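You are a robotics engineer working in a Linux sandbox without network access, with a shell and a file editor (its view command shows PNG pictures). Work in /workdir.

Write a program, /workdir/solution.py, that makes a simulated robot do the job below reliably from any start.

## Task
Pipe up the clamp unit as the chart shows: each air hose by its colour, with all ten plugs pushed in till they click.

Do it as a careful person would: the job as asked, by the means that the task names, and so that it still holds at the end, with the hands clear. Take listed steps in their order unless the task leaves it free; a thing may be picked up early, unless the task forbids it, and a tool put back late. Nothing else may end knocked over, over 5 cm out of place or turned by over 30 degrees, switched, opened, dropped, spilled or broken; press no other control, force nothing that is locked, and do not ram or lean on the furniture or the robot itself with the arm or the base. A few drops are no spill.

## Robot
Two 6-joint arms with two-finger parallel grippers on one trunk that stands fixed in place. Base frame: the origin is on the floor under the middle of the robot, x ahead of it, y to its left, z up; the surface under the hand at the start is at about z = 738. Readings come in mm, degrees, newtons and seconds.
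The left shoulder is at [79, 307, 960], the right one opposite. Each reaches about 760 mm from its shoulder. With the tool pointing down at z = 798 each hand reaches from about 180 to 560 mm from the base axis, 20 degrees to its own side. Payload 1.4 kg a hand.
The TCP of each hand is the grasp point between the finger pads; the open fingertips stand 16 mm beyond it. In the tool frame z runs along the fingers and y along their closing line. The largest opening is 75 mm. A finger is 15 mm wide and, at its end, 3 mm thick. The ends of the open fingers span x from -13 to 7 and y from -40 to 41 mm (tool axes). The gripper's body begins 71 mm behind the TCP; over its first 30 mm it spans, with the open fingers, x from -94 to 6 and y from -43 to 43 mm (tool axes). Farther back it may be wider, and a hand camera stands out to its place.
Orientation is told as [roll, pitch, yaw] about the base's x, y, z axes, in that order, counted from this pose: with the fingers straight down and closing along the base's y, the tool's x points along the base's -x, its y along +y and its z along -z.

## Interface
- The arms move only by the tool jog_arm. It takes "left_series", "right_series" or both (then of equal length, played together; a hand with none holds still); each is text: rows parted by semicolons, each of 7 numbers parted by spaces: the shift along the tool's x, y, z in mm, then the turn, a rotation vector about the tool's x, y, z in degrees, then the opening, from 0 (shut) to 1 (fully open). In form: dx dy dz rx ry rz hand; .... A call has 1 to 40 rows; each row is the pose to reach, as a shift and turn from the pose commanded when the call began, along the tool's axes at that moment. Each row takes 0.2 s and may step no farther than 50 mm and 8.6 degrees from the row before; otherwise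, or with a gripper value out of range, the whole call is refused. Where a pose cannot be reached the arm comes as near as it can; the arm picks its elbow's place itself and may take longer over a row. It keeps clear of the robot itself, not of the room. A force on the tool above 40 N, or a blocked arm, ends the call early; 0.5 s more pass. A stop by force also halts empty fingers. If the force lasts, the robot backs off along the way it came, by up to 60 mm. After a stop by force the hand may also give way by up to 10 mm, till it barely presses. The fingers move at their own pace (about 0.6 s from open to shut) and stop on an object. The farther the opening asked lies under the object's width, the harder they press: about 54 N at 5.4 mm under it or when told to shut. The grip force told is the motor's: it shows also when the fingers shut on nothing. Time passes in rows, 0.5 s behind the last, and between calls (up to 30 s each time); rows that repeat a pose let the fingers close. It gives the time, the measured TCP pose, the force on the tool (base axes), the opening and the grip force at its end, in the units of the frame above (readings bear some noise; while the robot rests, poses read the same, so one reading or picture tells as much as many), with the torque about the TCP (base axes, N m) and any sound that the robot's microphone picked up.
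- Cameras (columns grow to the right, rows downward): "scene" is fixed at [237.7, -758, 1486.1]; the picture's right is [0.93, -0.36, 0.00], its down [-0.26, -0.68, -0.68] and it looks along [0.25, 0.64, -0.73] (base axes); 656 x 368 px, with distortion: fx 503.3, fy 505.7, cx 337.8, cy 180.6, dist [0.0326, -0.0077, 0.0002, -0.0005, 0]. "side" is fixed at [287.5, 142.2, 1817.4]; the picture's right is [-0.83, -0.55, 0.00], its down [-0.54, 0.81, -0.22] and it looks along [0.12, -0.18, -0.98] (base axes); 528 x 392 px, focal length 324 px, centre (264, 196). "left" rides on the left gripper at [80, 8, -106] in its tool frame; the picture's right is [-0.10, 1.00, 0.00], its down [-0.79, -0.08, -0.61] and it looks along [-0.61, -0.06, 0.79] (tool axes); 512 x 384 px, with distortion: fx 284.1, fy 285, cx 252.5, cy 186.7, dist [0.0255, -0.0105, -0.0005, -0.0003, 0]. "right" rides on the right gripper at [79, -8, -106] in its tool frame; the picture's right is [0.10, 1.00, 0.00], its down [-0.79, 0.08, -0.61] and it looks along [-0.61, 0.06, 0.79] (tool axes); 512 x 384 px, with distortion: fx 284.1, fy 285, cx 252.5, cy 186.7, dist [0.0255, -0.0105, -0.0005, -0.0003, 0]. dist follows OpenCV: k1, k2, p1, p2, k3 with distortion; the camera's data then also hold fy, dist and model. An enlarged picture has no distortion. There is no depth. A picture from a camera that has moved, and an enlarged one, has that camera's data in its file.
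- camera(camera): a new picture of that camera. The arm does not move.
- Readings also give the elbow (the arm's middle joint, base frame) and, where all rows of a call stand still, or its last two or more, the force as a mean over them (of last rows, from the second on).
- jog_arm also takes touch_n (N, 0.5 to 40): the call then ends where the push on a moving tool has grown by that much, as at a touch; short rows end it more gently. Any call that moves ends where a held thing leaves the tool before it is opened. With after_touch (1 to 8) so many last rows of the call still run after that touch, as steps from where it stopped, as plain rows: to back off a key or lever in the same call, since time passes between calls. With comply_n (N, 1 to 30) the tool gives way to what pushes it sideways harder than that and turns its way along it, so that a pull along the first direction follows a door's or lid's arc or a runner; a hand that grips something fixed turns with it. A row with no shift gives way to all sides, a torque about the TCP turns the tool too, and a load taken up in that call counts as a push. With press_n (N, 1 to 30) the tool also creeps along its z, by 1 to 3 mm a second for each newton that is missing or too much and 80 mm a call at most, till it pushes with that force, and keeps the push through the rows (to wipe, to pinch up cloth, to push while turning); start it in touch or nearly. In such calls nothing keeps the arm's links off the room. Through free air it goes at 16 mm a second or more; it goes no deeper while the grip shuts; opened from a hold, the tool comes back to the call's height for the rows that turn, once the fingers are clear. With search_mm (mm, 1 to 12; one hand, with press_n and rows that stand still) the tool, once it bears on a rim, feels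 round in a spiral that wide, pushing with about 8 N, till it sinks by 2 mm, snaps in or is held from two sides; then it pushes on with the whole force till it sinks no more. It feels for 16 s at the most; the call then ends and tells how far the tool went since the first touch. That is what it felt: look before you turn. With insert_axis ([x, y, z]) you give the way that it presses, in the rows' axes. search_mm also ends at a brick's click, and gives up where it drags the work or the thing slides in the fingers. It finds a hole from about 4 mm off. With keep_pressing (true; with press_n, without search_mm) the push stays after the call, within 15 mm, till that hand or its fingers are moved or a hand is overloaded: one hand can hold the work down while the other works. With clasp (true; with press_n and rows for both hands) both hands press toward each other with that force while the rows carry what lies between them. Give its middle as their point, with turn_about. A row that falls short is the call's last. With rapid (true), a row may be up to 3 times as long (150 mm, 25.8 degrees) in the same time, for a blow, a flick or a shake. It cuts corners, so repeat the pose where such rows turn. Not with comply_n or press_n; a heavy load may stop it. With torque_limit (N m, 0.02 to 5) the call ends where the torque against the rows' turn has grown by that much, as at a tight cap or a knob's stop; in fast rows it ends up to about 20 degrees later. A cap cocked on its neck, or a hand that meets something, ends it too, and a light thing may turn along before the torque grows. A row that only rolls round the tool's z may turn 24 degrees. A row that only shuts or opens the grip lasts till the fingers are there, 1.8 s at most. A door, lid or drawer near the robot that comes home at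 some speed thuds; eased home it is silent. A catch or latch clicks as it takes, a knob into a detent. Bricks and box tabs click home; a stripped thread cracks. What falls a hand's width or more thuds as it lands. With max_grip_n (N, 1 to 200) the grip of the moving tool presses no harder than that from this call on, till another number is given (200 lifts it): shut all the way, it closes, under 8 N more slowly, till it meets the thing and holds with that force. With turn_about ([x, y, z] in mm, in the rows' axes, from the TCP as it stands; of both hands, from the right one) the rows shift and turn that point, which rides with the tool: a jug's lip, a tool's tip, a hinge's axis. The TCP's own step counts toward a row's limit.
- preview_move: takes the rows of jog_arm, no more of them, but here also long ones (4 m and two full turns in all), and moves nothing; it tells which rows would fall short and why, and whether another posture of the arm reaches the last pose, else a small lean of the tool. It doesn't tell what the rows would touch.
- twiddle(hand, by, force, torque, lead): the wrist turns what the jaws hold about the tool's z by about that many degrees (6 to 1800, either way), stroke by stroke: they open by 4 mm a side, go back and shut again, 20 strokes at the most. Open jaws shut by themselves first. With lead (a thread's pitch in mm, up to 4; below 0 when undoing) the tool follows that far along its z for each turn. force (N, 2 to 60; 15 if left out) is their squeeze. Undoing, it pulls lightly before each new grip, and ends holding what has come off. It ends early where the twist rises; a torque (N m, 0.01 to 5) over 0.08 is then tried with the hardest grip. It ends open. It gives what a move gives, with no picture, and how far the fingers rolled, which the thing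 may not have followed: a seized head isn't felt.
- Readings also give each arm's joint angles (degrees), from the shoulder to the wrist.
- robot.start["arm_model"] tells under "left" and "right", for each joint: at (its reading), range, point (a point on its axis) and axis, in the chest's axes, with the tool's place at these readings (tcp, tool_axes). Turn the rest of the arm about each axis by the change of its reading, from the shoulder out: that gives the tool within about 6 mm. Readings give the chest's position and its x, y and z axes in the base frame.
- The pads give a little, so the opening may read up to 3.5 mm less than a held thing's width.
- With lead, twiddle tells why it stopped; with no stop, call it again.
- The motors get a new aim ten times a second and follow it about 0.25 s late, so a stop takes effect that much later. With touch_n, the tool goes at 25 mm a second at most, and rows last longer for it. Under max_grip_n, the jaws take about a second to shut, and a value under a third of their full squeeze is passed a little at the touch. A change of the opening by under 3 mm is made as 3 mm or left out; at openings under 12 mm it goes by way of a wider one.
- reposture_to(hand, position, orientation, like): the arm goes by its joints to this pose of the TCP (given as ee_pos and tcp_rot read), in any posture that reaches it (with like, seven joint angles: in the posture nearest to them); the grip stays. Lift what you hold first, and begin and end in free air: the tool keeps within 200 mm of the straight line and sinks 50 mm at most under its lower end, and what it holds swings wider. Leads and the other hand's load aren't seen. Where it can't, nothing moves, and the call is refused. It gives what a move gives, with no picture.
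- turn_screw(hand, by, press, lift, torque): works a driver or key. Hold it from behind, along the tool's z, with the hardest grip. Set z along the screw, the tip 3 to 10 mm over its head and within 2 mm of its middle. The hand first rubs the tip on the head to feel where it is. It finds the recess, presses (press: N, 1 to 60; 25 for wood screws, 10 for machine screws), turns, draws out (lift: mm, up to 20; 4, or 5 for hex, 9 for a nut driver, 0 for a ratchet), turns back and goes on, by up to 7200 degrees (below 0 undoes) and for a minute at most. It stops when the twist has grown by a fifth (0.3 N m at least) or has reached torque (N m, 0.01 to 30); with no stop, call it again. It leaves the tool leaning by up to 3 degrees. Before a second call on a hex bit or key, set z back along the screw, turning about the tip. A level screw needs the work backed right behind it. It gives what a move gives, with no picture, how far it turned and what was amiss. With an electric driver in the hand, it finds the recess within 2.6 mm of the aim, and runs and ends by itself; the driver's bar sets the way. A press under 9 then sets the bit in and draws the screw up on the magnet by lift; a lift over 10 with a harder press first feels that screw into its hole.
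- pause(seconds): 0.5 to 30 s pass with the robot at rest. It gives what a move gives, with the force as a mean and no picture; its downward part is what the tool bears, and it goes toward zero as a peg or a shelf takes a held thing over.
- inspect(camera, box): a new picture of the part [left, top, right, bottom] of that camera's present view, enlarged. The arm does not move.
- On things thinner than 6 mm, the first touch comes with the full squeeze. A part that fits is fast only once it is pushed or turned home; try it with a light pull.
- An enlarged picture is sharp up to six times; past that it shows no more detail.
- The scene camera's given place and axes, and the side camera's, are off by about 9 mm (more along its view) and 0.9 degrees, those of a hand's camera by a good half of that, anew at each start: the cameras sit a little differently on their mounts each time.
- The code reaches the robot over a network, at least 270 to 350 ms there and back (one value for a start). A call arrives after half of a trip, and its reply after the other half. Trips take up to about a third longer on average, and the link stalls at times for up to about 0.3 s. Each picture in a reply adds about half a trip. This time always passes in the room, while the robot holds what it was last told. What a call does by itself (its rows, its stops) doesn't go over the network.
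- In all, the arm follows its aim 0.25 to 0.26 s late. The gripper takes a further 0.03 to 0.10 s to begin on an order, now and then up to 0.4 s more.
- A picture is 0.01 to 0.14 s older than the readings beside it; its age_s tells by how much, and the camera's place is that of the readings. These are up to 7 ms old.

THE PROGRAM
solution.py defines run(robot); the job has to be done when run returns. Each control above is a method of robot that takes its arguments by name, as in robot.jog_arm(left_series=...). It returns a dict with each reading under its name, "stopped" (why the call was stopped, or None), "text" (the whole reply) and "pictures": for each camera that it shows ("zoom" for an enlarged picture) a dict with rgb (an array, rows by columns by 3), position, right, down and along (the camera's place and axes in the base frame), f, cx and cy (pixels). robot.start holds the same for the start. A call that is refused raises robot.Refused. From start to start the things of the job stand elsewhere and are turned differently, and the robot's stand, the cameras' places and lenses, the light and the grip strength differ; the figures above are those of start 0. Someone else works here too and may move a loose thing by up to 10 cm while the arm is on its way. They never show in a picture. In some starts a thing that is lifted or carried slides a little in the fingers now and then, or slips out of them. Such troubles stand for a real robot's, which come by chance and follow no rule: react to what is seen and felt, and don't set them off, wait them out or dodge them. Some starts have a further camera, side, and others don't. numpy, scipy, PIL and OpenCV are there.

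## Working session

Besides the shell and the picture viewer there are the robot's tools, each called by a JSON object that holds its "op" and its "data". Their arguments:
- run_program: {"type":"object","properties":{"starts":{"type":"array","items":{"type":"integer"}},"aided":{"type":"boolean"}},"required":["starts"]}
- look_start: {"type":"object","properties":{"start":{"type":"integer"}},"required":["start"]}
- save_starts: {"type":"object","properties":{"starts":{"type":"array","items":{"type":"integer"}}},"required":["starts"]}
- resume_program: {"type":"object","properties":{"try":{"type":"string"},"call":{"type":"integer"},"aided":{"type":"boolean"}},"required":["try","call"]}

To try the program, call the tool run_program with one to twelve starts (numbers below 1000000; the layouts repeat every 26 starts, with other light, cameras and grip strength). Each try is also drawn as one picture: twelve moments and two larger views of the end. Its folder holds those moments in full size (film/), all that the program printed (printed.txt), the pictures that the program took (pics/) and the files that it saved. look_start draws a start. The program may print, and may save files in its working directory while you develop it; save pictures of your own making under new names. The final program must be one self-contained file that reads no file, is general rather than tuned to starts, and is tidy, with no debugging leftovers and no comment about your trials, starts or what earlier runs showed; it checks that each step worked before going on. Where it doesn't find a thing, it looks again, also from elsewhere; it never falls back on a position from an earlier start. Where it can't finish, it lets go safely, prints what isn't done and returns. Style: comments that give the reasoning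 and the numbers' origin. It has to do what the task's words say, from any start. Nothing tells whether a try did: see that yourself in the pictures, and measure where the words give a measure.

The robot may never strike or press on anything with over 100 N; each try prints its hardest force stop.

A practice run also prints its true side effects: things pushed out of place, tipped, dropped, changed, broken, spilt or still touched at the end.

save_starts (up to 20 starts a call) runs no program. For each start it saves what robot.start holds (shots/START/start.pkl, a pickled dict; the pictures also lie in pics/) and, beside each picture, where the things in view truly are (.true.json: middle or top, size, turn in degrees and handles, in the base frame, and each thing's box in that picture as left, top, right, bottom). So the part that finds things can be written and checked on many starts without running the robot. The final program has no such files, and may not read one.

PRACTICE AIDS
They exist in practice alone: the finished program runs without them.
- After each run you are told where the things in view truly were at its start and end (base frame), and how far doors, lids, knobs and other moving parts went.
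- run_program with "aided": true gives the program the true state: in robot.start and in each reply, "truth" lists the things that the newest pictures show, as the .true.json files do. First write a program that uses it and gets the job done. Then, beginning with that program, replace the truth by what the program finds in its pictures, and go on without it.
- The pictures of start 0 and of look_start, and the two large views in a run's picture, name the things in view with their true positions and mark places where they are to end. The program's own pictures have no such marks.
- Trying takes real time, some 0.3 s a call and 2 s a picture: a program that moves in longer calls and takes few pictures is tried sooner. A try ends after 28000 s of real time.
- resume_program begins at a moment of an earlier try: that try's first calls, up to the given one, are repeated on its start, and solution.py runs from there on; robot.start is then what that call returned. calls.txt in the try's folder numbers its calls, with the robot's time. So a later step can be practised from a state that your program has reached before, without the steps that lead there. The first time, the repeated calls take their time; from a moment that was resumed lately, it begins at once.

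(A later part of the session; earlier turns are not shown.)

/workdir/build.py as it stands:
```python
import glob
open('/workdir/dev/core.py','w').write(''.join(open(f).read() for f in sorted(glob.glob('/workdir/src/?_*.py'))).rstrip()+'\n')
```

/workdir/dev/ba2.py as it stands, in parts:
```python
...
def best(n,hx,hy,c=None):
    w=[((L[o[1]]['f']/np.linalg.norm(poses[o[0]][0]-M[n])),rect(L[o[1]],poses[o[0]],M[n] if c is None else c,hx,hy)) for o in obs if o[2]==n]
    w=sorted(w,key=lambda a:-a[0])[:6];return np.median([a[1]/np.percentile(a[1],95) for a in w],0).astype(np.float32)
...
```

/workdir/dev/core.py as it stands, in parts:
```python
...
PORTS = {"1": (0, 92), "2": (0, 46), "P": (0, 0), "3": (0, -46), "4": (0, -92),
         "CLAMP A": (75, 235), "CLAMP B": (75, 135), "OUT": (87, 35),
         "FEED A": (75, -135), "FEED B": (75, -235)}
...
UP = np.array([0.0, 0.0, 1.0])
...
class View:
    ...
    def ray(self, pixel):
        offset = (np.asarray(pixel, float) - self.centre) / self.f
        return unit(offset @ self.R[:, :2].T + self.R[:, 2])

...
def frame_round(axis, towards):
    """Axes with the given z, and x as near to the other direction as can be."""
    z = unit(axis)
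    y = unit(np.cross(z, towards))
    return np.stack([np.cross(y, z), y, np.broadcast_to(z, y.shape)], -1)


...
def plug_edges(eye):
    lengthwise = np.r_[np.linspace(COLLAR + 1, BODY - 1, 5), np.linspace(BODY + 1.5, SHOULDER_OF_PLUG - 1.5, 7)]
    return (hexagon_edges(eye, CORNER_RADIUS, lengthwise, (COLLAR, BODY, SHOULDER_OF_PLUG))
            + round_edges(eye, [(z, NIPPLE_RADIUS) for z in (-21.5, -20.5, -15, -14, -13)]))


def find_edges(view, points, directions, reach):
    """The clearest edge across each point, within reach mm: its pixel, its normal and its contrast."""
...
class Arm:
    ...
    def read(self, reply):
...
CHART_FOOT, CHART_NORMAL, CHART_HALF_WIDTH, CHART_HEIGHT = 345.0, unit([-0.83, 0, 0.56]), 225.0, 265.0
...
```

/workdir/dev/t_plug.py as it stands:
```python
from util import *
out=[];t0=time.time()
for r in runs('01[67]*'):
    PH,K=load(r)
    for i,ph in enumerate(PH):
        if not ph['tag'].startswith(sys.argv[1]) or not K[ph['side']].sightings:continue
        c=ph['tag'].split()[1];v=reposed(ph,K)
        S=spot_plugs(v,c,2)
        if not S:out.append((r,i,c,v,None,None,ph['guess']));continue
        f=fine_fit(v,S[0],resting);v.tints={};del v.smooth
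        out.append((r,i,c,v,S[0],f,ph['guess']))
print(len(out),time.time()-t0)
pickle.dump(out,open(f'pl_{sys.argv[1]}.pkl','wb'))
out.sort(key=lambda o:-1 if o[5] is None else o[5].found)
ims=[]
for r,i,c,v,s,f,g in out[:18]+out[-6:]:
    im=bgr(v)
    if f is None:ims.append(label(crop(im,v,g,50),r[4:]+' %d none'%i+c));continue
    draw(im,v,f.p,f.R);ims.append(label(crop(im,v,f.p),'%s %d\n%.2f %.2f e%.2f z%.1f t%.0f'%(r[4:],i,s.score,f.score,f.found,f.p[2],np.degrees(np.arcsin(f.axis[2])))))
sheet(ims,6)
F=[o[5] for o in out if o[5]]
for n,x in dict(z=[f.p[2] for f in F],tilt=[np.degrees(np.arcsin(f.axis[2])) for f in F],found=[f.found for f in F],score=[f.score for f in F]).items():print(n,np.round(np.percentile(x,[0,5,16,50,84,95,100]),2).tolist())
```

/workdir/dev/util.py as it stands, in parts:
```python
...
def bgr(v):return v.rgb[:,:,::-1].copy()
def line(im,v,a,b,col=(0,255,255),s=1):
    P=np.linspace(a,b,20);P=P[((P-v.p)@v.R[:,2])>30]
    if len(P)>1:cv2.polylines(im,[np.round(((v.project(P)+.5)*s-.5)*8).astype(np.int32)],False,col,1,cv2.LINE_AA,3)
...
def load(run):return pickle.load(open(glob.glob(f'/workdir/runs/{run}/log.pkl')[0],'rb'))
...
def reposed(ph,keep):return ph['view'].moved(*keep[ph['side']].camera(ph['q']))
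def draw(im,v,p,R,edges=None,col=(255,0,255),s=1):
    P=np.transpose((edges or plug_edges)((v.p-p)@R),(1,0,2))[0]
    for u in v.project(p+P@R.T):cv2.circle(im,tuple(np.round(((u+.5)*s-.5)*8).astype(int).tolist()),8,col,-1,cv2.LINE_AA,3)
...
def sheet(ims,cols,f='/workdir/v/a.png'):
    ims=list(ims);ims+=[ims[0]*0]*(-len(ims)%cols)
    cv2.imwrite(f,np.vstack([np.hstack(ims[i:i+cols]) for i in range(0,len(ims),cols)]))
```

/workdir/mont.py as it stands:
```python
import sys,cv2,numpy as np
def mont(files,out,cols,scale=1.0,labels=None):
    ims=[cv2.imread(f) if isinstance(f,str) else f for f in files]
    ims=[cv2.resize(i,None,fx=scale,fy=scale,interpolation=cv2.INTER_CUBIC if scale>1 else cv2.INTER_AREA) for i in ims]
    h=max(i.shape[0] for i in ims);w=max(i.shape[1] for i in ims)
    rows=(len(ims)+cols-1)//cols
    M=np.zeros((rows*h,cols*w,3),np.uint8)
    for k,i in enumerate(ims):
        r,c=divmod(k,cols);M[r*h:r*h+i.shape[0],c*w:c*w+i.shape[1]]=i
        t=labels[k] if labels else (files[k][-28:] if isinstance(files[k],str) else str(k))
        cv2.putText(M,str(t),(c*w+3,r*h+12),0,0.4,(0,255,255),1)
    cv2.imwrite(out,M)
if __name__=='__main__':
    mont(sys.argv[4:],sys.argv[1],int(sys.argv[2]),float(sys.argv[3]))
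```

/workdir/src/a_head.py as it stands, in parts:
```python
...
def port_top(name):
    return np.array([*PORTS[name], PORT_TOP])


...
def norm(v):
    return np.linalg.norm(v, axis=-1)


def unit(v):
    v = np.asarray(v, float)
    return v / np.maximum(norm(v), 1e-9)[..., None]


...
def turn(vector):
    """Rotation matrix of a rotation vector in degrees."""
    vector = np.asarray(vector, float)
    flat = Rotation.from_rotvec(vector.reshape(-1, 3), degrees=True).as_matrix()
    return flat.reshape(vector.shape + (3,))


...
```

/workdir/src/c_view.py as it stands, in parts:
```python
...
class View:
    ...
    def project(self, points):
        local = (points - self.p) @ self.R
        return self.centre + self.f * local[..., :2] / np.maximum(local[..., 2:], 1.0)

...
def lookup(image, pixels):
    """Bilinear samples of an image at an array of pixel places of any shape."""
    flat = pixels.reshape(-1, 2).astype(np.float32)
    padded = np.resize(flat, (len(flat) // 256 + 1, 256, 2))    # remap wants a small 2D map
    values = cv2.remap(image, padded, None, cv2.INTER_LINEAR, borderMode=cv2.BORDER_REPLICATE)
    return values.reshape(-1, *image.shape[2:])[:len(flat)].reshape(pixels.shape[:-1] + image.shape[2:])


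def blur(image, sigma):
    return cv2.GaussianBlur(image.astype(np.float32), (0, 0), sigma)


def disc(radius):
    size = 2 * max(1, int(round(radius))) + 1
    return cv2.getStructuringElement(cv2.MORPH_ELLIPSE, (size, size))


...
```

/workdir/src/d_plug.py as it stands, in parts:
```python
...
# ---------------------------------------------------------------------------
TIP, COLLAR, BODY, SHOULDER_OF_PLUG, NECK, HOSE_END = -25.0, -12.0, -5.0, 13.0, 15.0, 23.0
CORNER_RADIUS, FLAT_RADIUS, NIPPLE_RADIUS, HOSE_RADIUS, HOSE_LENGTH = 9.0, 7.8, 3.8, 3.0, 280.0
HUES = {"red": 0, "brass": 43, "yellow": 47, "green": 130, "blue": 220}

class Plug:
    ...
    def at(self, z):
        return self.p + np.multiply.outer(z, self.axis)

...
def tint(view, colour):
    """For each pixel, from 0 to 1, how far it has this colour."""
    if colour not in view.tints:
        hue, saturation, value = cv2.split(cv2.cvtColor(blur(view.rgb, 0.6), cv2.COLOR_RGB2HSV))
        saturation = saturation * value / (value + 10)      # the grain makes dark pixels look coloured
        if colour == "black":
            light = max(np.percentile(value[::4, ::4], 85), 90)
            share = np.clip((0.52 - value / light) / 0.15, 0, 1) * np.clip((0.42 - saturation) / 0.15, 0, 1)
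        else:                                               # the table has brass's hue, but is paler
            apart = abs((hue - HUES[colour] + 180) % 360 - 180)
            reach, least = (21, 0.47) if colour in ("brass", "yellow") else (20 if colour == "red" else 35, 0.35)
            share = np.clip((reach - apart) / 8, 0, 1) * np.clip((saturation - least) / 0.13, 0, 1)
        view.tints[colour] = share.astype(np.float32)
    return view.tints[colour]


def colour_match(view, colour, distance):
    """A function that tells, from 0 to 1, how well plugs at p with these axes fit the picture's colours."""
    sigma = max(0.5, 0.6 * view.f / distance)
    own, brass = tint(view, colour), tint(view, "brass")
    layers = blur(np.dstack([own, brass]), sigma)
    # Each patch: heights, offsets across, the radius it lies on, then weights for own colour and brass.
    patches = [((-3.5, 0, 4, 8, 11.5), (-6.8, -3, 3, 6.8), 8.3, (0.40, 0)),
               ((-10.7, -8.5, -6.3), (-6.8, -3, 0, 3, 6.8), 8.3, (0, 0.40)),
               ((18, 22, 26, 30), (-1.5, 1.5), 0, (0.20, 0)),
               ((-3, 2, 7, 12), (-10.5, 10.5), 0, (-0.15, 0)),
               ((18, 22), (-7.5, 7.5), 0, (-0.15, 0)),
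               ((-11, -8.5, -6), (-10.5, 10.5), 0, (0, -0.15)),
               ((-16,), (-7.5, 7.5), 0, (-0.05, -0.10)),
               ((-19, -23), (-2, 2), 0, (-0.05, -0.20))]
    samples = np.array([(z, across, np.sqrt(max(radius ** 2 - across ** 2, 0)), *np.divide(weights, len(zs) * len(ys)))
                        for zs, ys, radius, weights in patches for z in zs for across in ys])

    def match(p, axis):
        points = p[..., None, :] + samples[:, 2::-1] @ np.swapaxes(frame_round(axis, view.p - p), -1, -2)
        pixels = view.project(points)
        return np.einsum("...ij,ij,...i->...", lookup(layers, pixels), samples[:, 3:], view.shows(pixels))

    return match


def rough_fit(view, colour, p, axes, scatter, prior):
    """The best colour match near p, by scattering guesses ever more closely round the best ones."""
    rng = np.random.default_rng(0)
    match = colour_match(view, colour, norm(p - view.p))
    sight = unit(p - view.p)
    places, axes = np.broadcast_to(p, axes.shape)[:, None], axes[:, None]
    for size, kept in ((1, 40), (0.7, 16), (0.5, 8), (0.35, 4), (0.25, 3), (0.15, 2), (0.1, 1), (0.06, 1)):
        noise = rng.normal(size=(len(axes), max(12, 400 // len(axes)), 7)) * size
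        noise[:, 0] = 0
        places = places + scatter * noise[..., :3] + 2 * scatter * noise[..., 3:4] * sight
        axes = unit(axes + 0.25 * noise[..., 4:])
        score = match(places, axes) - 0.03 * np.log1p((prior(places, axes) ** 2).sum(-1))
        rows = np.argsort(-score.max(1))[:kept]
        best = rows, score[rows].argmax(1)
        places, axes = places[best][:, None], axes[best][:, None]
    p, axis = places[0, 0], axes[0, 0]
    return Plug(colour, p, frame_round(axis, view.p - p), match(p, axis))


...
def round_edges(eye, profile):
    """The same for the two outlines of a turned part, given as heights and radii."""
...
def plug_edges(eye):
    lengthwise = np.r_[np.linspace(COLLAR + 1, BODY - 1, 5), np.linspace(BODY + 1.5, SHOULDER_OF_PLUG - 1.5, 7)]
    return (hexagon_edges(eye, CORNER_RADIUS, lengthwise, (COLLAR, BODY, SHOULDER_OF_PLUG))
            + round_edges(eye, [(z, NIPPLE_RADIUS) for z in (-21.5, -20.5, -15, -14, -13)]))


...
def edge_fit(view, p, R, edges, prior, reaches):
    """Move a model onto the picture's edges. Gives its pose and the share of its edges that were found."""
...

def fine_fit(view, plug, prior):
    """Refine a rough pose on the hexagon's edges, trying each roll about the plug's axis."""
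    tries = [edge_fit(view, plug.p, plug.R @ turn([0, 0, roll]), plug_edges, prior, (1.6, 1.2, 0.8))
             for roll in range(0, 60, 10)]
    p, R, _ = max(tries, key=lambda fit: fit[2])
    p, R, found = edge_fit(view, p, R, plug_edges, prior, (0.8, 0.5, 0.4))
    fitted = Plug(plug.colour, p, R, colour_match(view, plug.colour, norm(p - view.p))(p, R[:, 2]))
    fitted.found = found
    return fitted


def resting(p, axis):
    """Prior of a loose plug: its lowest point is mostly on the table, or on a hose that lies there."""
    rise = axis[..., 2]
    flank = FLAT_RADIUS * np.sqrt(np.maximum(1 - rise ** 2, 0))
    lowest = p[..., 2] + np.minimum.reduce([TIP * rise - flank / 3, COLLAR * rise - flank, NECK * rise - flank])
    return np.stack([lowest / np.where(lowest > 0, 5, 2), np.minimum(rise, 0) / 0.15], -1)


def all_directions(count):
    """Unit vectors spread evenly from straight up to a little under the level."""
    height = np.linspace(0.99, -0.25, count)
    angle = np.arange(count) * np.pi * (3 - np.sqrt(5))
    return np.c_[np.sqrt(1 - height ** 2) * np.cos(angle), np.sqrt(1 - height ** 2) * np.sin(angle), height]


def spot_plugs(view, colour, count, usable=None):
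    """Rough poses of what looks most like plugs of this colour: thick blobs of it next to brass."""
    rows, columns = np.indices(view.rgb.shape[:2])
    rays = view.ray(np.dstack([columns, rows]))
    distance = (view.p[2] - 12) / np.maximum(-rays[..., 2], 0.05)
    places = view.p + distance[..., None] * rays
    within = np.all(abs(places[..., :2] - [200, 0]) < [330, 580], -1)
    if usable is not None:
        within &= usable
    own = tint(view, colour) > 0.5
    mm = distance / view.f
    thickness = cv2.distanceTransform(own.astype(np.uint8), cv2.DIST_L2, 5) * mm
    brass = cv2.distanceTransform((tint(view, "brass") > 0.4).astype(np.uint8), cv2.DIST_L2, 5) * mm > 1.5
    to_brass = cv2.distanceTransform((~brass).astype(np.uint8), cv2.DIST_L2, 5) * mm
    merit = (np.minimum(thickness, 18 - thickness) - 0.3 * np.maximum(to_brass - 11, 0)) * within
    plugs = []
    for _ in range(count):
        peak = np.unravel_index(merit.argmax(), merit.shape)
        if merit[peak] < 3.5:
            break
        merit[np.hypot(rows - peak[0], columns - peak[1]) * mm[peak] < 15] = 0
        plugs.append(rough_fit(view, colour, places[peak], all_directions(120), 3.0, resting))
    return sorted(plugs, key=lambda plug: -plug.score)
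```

View /workdir/v/a.png

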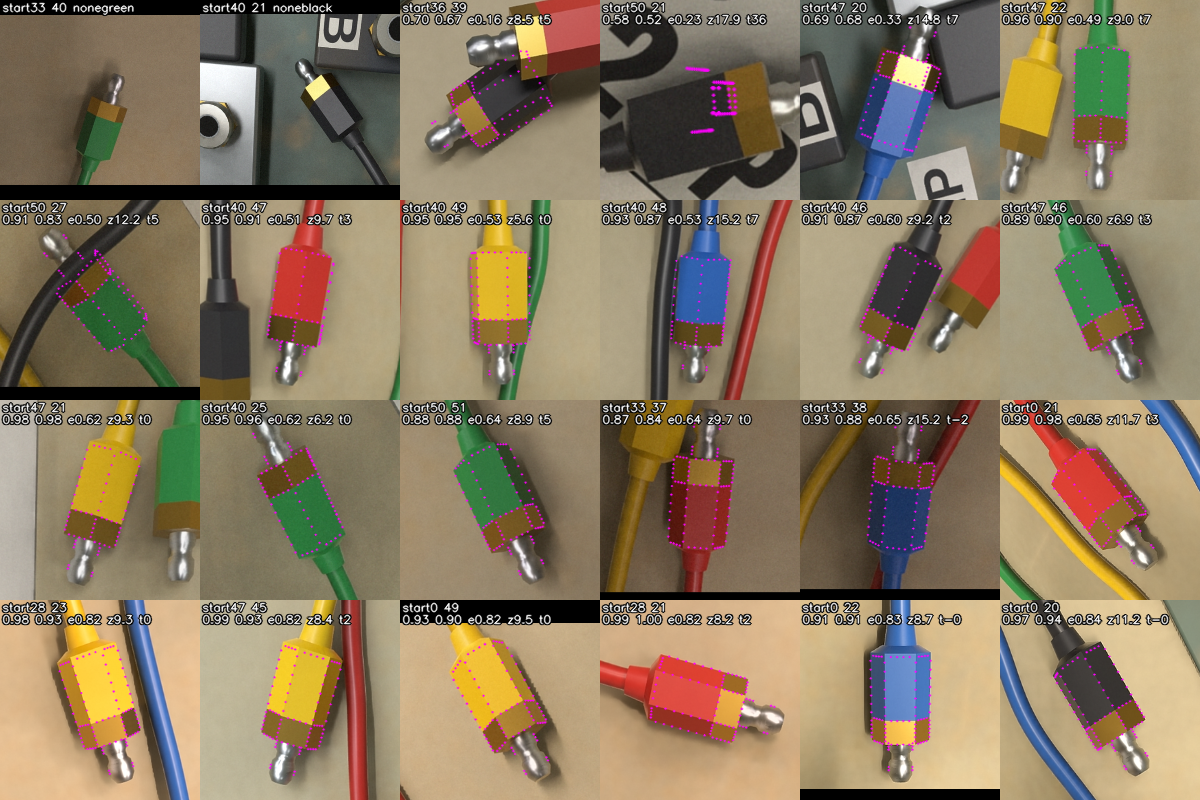

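```bash
cd /workdir/dev && cat > t_shape.py <<'E'
from util import *
import collections
out=pickle.load(open('pl_near.pkl','rb'))
G=collections.defaultdict(list);M=[];C=collections.defaultdict(list)
for r,i,c,v,s,f,g in out:
    if f is None or f.found<.68:continue
    eye=(v.p-f.p)@f.R
    P,D=np.transpose(plug_edges(eye),(1,0,2));W=f.p+P@f.R.T
    U,N,K=find_edges(v,W,D@f.R.T,.6)
    O=np.where(abs(D[:,2:])>.5,unit(P*[1,1,0]),UP)
    sl=np.sum((v.project(W+.1*O@f.R.T)-v.project(W))*N,1)/.1;m=np.sum((U-v.project(W))*N,1)/sl
    for p,d,x,k,q in zip(P,D,m,K,sl):
        if k>8 and abs(q)>3:G[('long' if abs(d[2])>.5 else 'ring',round(p[2],1))].append(x)
    B=frame_round(f.axis,v.p-f.p);z,y=np.meshgrid(np.arange(-28,30,.05),np.arange(-11,11,.05))
    if abs(unit(eye)[2])<.15:
        im=lookup(v.smooth,v.project(f.p+z[...,None]*B[:,2]+y[...,None]*B[:,1]));g=np.hypot(norm(np.gradient(im,axis=0)),norm(np.gradient(im,axis=1)));M.append(g)
for k in sorted(G):print(k,len(G[k]),'%.2f +- %.2f'%(np.median(G[k]),np.std(G[k])))
m=np.median(M+[x[::-1] for x in M],0);print(len(M))
for z in [*np.arange(-25.5,-12,1.),*range(13,29)]:
    col=m[:,int((z+28)/.05)];print('%.1f:%.2f'%(z,abs(col.argmax()*.05-11)),end=' ')
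im=cv2.cvtColor(np.clip(m/m.max()*400,0,255).astype(np.uint8),cv2.COLOR_GRAY2BGR)
for z in range(-25,30,5):cv2.line(im,(int((z+28)/.05),0),(int((z+28)/.05),20),(0,255,0));cv2.putText(im,str(z),(int((z+28)/.05),30),0,.4,(0,255,0))
cv2.imwrite('../v/a.png',im)
E
python3 t_shape.py
```

```text
('long', np.float64(-21.5)) 100 -0.05 +- 0.19
('long', np.float64(-20.5)) 100 -0.04 +- 0.12
('long', np.float64(-15.0)) 101 -0.16 +- 0.15
('long', np.float64(-14.0)) 100 -0.04 +- 0.13
('long', np.float64(-13.0)) 94 -0.05 +- 0.21
('long', np.float64(-11.0)) 119 -0.01 +- 0.05
('long', np.float64(-9.8)) 119 -0.01 +- 0.05
('long', np.float64(-8.5)) 119 -0.00 +- 0.04
('long', np.float64(-7.2)) 119 -0.00 +- 0.04
('long', np.float64(-6.0)) 117 -0.00 +- 0.06
('long', np.float64(-3.5)) 116 -0.01 +- 0.12
('long', np.float64(-1.0)) 116 -0.01 +- 0.03
('long', np.float64(1.5)) 116 -0.01 +- 0.03
('long', np.float64(4.0)) 116 -0.01 +- 0.02
('long', np.float64(6.5)) 116 -0.01 +- 0.02
('long', np.float64(9.0)) 117 -0.01 +- 0.02
('long', np.float64(11.5)) 118 -0.01 +- 0.03
('ring', np.float64(-12.0)) 604 -0.01 +- 0.07
('ring', np.float64(-5.0)) 604 0.01 +- 0.04
('ring', np.float64(13.0)) 110 0.90 +- 0.26
48
-25.5:0.30 -24.5:2.80 -23.5:0.05 -22.5:0.30 -21.5:0.15 -20.5:0.05 -19.5:0.05 -18.5:0.10 -17.5:0.05 -16.5:0.20 -15.5:0.05 -14.5:0.05 -13.5:0.50 -12.5:0.80 13.0:8.90 14.0:8.60 15.0:7.20 16.0:5.15 17.0:4.75 18.0:4.60 19.0:4.45 20.0:4.35 21.0:4.15 22.0:3.80 23.0:2.85 24.0:2.80 25.0:2.80 26.0:2.85 27.0:2.95 28.0:3.00 
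```

View /workdir/v/a.png

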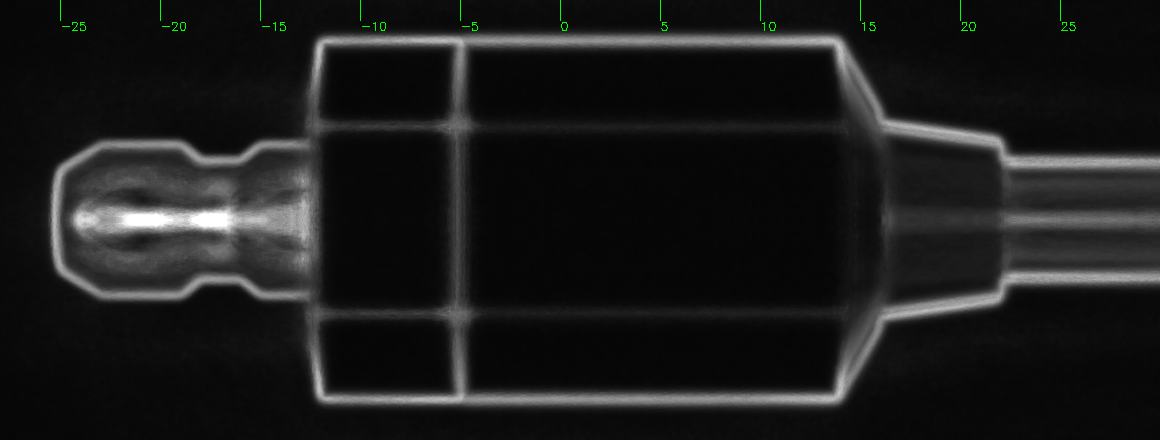

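```bash
cd /workdir && python3 - <<'E'
s=open('/workdir/src/d_plug.py').read()
s=s.replace("-5.0, 13.0, 15.0, 23.0","-5.0, 14.0, 16.0, 22.0").replace("9.0, 7.8, 3.8, 3.0","9.0, 7.8, 3.75, 3.0")
s=s.replace("""            + round_edges(eye, [(z, NIPPLE_RADIUS) for z in (-21.5, -20.5, -15, -14, -13)]))""","""            + round_edges(eye, [(z, NIPPLE_RADIUS) for z in (-22.3, -21, -19.7, -14.3, -13.2)])
            + round_edges(eye, [(18, 4.53), (19.5, 4.33), (21, 4.13)]))""")
s=s.replace("(-3.5, 0, 4, 8, 11.5)","(-3.5, 0.5, 4.5, 8.5, 12.5)").replace("((18, 22), (-7.5","((19, 23), (-7.5")
open('/workdir/src/d_plug.py','w').write(s)
E
python3 build.py; cd dev; python3 t_plug.py near; python3 - <<'E'
from util import *
import collections
out=pickle.load(open('pl_near.pkl','rb'))
C=collections.defaultdict(list);T=collections.defaultdict(list)
def hsv(x):return cv2.cvtColor(np.float32(x).reshape(-1,1,3),cv2.COLOR_RGB2HSV)[:,0]
for r,i,c,v,s,f,g in out:
    T[r[4:],i>35].append(np.median(v.rgb[::8,::8].reshape(-1,3),0))
    if f is None or f.found<.5:continue
    eye=unit((v.p-f.p)@f.R)
    for k in range(6):
        n=np.array([np.cos(np.radians(60*k+30)),np.sin(np.radians(60*k+30)),0])
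        if n@eye>.4:
            for nm,z in((c,5),('brass',-8.5)):C[nm].append(lookup(blur(v.rgb,1.5),v.project(f.p+f.R@(7.8*n+z*UP))[None])[0])
np.set_printoptions(precision=2)
for c in C:
    h=hsv(C[c]);h[:,0]=(h[:,0]+60)%360-60;print(c,len(h),*np.percentile(h,[0,5,50,95,100],axis=0).T)
for k in T:print(k,hsv(T[k]).min(0),hsv(T[k]).max(0))
E
```

```text
74 6.968587160110474
z [2.74, 5.34, 7.49, 8.72, 11.3, 15.17, 29.4]
tilt [-5.21, -1.64, -0.47, -0.07, 0.66, 3.13, 36.8]
found [0.2, 0.6, 0.74, 0.83, 0.89, 0.92, 0.94]
score [0.51, 0.74, 0.84, 0.91, 0.98, 0.99, 1.0]
black 33 [-15.18  -2.9   27.43 284.41 297.54] [0.   0.01 0.12 0.32 0.39] [36.77 39.15 54.84 84.07 89.49]
brass 184 [25.88 33.34 38.39 42.48 58.01] [0.31 0.64 0.74 0.79 0.96] [ 44.97  83.33 119.14 211.35 254.36]
red 40 [1.44 2.27 4.45 8.4  8.84] [0.58 0.66 0.76 0.79 0.85] [ 71.58  91.26 174.7  223.17 232.52]
blue 41 [215.54 215.69 218.34 222.87 228.51] [0.36 0.41 0.59 0.72 0.75] [ 63.7   78.32 149.39 200.98 206.21]
yellow 38 [38.63 39.46 45.56 48.23 48.57] [0.74 0.75 0.84 0.88 0.9 ] [ 89.05 126.4  208.81 254.83 254.9 ]
green 32 [ 99.82 103.56 127.49 133.46 135.4 ] [0.44 0.46 0.58 0.63 0.64] [ 45.41  68.94 129.51 153.6  155.88]
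('start0', False) [ 36.72   0.32 193.  ] [ 39.2    0.35 213.5 ]
('start0', True) [ 34.41   0.32 182.  ] [ 36.39   0.34 211.  ]
('start28', False) [ 31.27   0.36 199.  ] [ 32.66   0.39 226.  ]
('start28', True) [ 31.82   0.31 182.5 ] [ 34.71   0.34 222.  ]
('start33', True) [ 31.2    0.32 108.  ] [ 35.38   0.42 147.  ]
('start36', True) [ 39.     0.24 167.  ] [ 41.43   0.25 169.  ]
('start39', True) [ 34.29   0.27 121.  ] [ 39.55   0.33 148.  ]
('start40', False) [42.16  0.09 96.  ] [101.54   0.29 161.  ]
('start40', True) [ 37.67   0.27 162.  ] [ 43.82   0.28 177.  ]
('start43', False) [ 31.15   0.32 162.  ] [ 37.     0.34 184.  ]
('start43', True) [ 41.14   0.24 144.  ] [ 45.     0.26 160.  ]
('start47', False) [40.    0.06 98.  ] [180.    0.3 172. ]
('start47', True) [ 43.78   0.19 157.  ] [ 46.29   0.22 186.  ]
('start50', False) [ 34.47   0.13 115.  ] [ 42.86   0.37 167.  ]
('start50', True) [ 35.45   0.29 148.  ] [ 37.67   0.3  169.  ]
```

```bash
cd /workdir && python3 - <<'E'
s=open('/workdir/src/d_plug.py').read()
s=s.replace('''HUES = {"red": 0, "brass": 43, "yellow": 47, "green": 130, "blue": 220}''',
'''# Hue, its tolerance and the least saturation. The table has brass's hue, but a saturation under 0.5.
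PAINTS = {"red": (2, 20, 0.40), "brass": (42, 24, 0.50), "yellow": (46, 17, 0.55),
          "green": (120, 35, 0.28), "blue": (221, 24, 0.22)}''')
a=s.index("        saturation = saturation * value");b=s.index("        view.tints[colour] = share")
s=s[:a]+'''        saturation = saturation * value / (value + 5)       # the grain makes dark pixels look coloured
        if colour == "black":
            light = max(np.percentile(value[::4, ::4], 85), 90)
            share = np.clip((0.55 - value / light) / 0.22, 0, 1) * np.clip((0.5 - saturation + 3 / (value + 1)) / 0.15, 0, 1)
        else:
            middle, tolerance, least = PAINTS[colour]
            glare = (value > 245) & (abs(hue - 56) < 7)     # brass that mirrors a lamp turns pale lemon
            share = (np.clip((tolerance - abs((hue - middle + 180) % 360 - 180)) / 8, 0, 1)
                     * np.clip((saturation + 0.3 * glare - least) / 0.11, 0, 1))
'''+s[b:]
a=s.index("def spot_plugs")
s=s[:a]+'''def spot_plugs(view, colour, count):
    """Rough poses of what looks most like plugs of this colour: brass next to a thick blob of it."""
    def depth_inside(mask):
        return cv2.distanceTransform(mask.astype(np.uint8), cv2.DIST_L2, 5).clip(0, 1e3) * mm

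    pixels = np.dstack(np.indices(view.rgb.shape[:2])[::-1])
    rays = view.ray(pixels)
    distance = (view.p[2] - 12) / np.maximum(-rays[..., 2], 0.05)
    mm = distance / view.f
    blob = depth_inside(tint(view, colour) > 0.5)
    if colour == "yellow":                          # collar and body run together
        merit, offset = np.minimum(blob, 12) / 2 - 2, 0
    else:
        merit, offset = np.minimum(depth_inside(tint(view, "brass") > 0.4), 4) - 1, (COLLAR + BODY) / 2
        merit -= 0.4 * np.maximum(depth_inside(blob < 4.5) - 10, 0) + 0.05 * depth_inside(blob < 6).clip(0, 20) - 0.5
    merit *= np.all(abs((view.p + distance[..., None] * rays)[..., :2] - [250, 0]) < [380, 600], -1)
    for name in PORTS:                              # the ports' nuts are of brass as well
        nut = port_top(name) - 10 * UP
        merit[norm(pixels - view.project(nut)) * norm(nut - view.p) < 13 * view.f] = 0
    axes = all_directions(160)
    raised = np.maximum(0, np.arange(len(axes)) % 7 - 4) * 45.0
    plugs = []
    for _ in range(count):
        peak = np.unravel_index(merit.argmax(), merit.shape)
        if merit[peak] <= 0:
            break
        merit[norm(pixels - pixels[peak]) * mm[peak] < 14] = 0
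        places = view.p + np.outer(distance[peak] - raised, rays[peak]) - offset * axes
        plugs.append(rough_fit(view, colour, places, axes, 2.5, resting))
    return sorted(plugs, key=lambda plug: -plug.score)


'''
s=s.replace('''def rough_fit(view, colour, p, axes, scatter, prior):
    """The best colour match near p, by scattering guesses ever more closely round the best ones."""
    rng = np.random.default_rng(0)
    match = colour_match(view, colour, norm(p - view.p))
    sight = unit(p - view.p)
    places, axes = np.broadcast_to(p, axes.shape)[:, None], axes[:, None]''','''def rough_fit(view, colour, places, axes, scatter, prior):
    """The best colour match near these guesses, by scattering new ones ever more closely round the best."""
    rng = np.random.default_rng(0)
    match = colour_match(view, colour, norm(places[0] - view.p))
    sight = unit(places[0] - view.p)
    places, axes = places[:, None], axes[:, None]''')
s=s.replace('''its lowest point is mostly on the table, or on a hose that lies there."""''','''it mostly rests on the table or leans on the chart, and never tip upwards."""''')
s=s.replace('''    return np.stack([lowest / np.where(lowest > 0, 5, 2), np.minimum(rise, 0) / 0.15], -1)''','''    on_table = lowest / np.where(lowest > 0, 5, 1.5)
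    on_chart = 3 + abs((p - [CHART_FOOT, 0, 0]) @ CHART_NORMAL) / 10
    return np.stack([np.minimum(on_table, on_chart), np.minimum(rise, 0) / 0.3], -1)''')
open('/workdir/src/d_plug.py','w').write(s)
E
python3 build.py; cd dev; python3 t_plug.py near; cp ../v/a.png ../v/b.png; python3 t_plug.py far; python3 -c "
import cv2,numpy as np
cv2.imwrite('../v/a.png',np.vstack([cv2.imread('../v/b.png')[:400],cv2.imread('../v/a.png')[:600]]))"
```

```text
74 11.33400845527649
z [4.06, 6.62, 7.54, 8.74, 11.29, 15.16, 93.02]
tilt [-34.92, -5.76, -0.49, -0.07, 0.74, 3.08, 8.25]
found [0.2, 0.46, 0.71, 0.83, 0.89, 0.92, 0.94]
score [0.7, 0.8, 0.86, 0.95, 0.99, 0.99, 1.0]
127 18.412152528762817
z [6.63, 7.07, 7.58, 9.06, 10.77, 13.76, 22.53]
tilt [-40.46, -11.21, -2.47, -0.08, 0.62, 4.67, 38.04]
found [0.16, 0.36, 0.56, 0.73, 0.84, 0.88, 0.92]
score [0.51, 0.71, 0.81, 0.94, 0.97, 0.98, 1.0]
```

View /workdir/v/a.png

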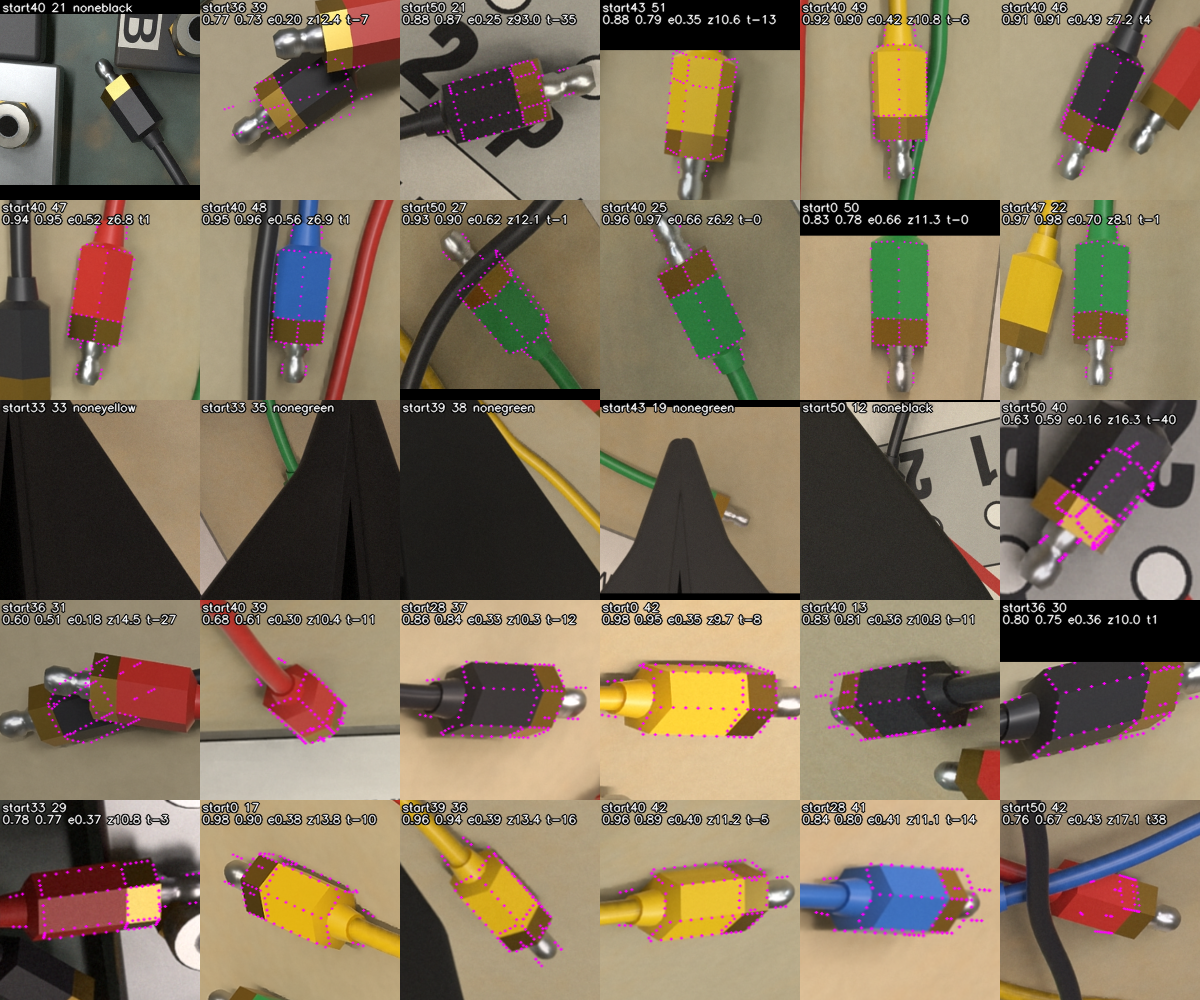

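```bash
cd /workdir && python3 - <<'E'
s=open('/workdir/src/d_plug.py').read()
a=s.index("def fine_fit");b=s.index("def resting")
s=s[:a]+'''def fine_fit(view, plug, prior):
    """Refine a rough pose on the hexagon's edges. Colour tells little about the roll, the lean
    towards the camera and the distance, so these are varied until the edges fit well."""
    rng = np.random.default_rng(0)
    match = colour_match(view, plug.colour, norm(plug.p - view.p))

    def attempt(start, roll=0, lean=0, slide=0, nearer=0, reaches=(2, 1.2, 0.7)):
        sight = unit(view.p - start.p)
        R = turn(lean * unit(np.cross(start.axis, sight))) @ start.R @ turn([0, 0, roll])
        p, R, found = edge_fit(view, start.at(slide) + nearer * sight, R, plug_edges, prior, reaches)
        odd = 0.01 * np.log1p((prior(p, R[:, 2]) ** 2).sum())
        return Plug(plug.colour, p, R, 0.6 * found + 0.4 * match(p, R[:, 2]) - odd)

    fits = [attempt(plug, roll) for roll in range(0, 60, 10)]
    for _ in range(4):
        best = max(fits, key=lambda fit: fit.score)
        if best.score > 0.84:
            break
        fits += [attempt(start, *rng.normal(size=4) * [20, 14, 1.5, 5]) for start in [best] * 6 + [plug] * 3]
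    return attempt(max(fits, key=lambda fit: fit.score), reaches=(0.7, 0.5, 0.4))


'''+s[b:]
open('/workdir/src/d_plug.py','w').write(s)
s=open('/workdir/dev/t_plug.py').read()
s=s.replace(".found",".score").replace("-1 if o[5] is None","(.8 if sys.argv[1]=='far' else -1) if o[5] is None")
open('/workdir/dev/t_plug.py','w').write(s)
E
python3 build.py; cd dev; python3 t_plug.py near; cp ../v/a.png ../v/b.png; python3 t_plug.py far; python3 -c "
from util import *
PH,K=load('017_start40');v=reposed(PH[21],K)
t=np.hstack([bgr(v),np.uint8(255*np.dstack([tint(v,'black'),tint(v,'brass'),tint(v,'brass')]))]);t=cv2.resize(t,(800,300));t=np.pad(t,((0,0),(0,400),(0,0)))
cv2.imwrite('../v/a.png',np.vstack([cv2.imread('../v/b.png')[:200],cv2.imread('../v/a.png')[:400],t]))"
```

```text
74 14.22057032585144
z [4.08, 6.32, 7.54, 8.74, 11.29, 15.16, 92.0]
tilt [-25.55, -4.01, -0.48, -0.06, 0.64, 3.08, 8.24]
found [0.4, 0.67, 0.79, 0.86, 0.91, 0.93, 0.95]
score [0.4, 0.67, 0.79, 0.86, 0.91, 0.93, 0.95]
127 30.220200300216675
z [6.1, 7.02, 7.49, 8.56, 10.2, 13.62, 22.53]
tilt [-40.76, -1.4, -0.38, -0.03, 0.65, 4.34, 28.36]
found [0.33, 0.64, 0.73, 0.81, 0.89, 0.91, 0.93]
score [0.33, 0.64, 0.73, 0.81, 0.89, 0.91, 0.93]
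```

View /workdir/v/a.png

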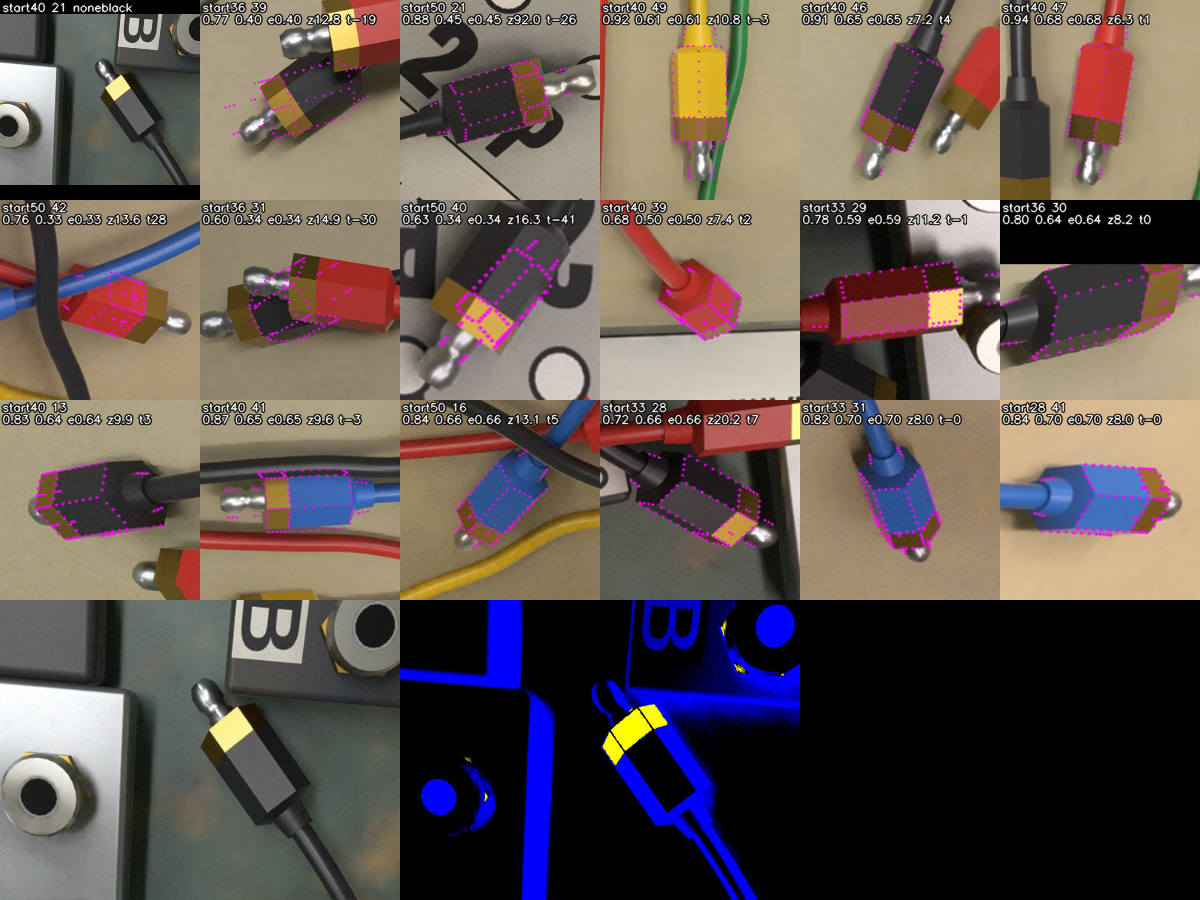

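```bash
cd /workdir && python3 - <<'E'
s=open('/workdir/src/d_plug.py').read()
a=s.index("        saturation = saturation * value");b=s.index("    return view.tints[colour]")
s=s[:a]+'''        chroma = saturation * value
        if colour == "black":                               # mid grey where it mirrors a lamp
            share = np.clip((130 - value) / 65, 0, 1) * np.clip((30 - chroma) / 12, 0, 1)
        else:
            middle, tolerance, least = PAINTS[colour]
            glare = (value > 235) & (abs(hue - 55) < 8)     # brass then turns pale lemon
            share = (np.clip((tolerance - abs((hue - middle + 180) % 360 - 180)) / 8, 0, 1)
                     * np.clip((chroma / (value + 5) + 0.3 * glare - least) / 0.11, 0, 1))
        view.tints[colour] = cv2.morphologyEx(share.astype(np.float32), cv2.MORPH_CLOSE, disc(1))
'''+s[b:]
open('/workdir/src/d_plug.py','w').write(s)
E
python3 build.py; cd dev; python3 -c "
from util import *
PH,K=load('017_start40');ims=[]
for i,c in((49,'yellow'),(47,'red'),(21,'black')):
    v=reposed(PH[i],K);f=fine_fit(v,spot_plugs(v,c,2)[0],resting);im=cv2.resize(bgr(v),None,fx=2,fy=2,interpolation=cv2.INTER_CUBIC);draw(im,v,f.p,f.R,s=2)
    u=(v.project(f.p)*2).astype(int)+300;im=np.pad(im,((300,300),(300,300),(0,0)));ims.append(im[u[1]-260:u[1]+260,u[0]-200:u[0]+200]);print(f.score,f.p,f.R[2],(v.p-f.p)@f.R)
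sheet(ims,3)"
```

```text
0.612055284038613 [ 225.7 -115.6   10.8] [ 0.7  0.7 -0.1] [208.9   8.5 -11.1]
0.6829075323119811 [ 190.6 -170.2    6.3] [0.9 0.5 0. ] [224.1   3.8  -5.4]
0.7207275114973356 [ 49.1 104.2  14.1] [0.8 0.5 0.3] [179.1 107.7  41. ]
```

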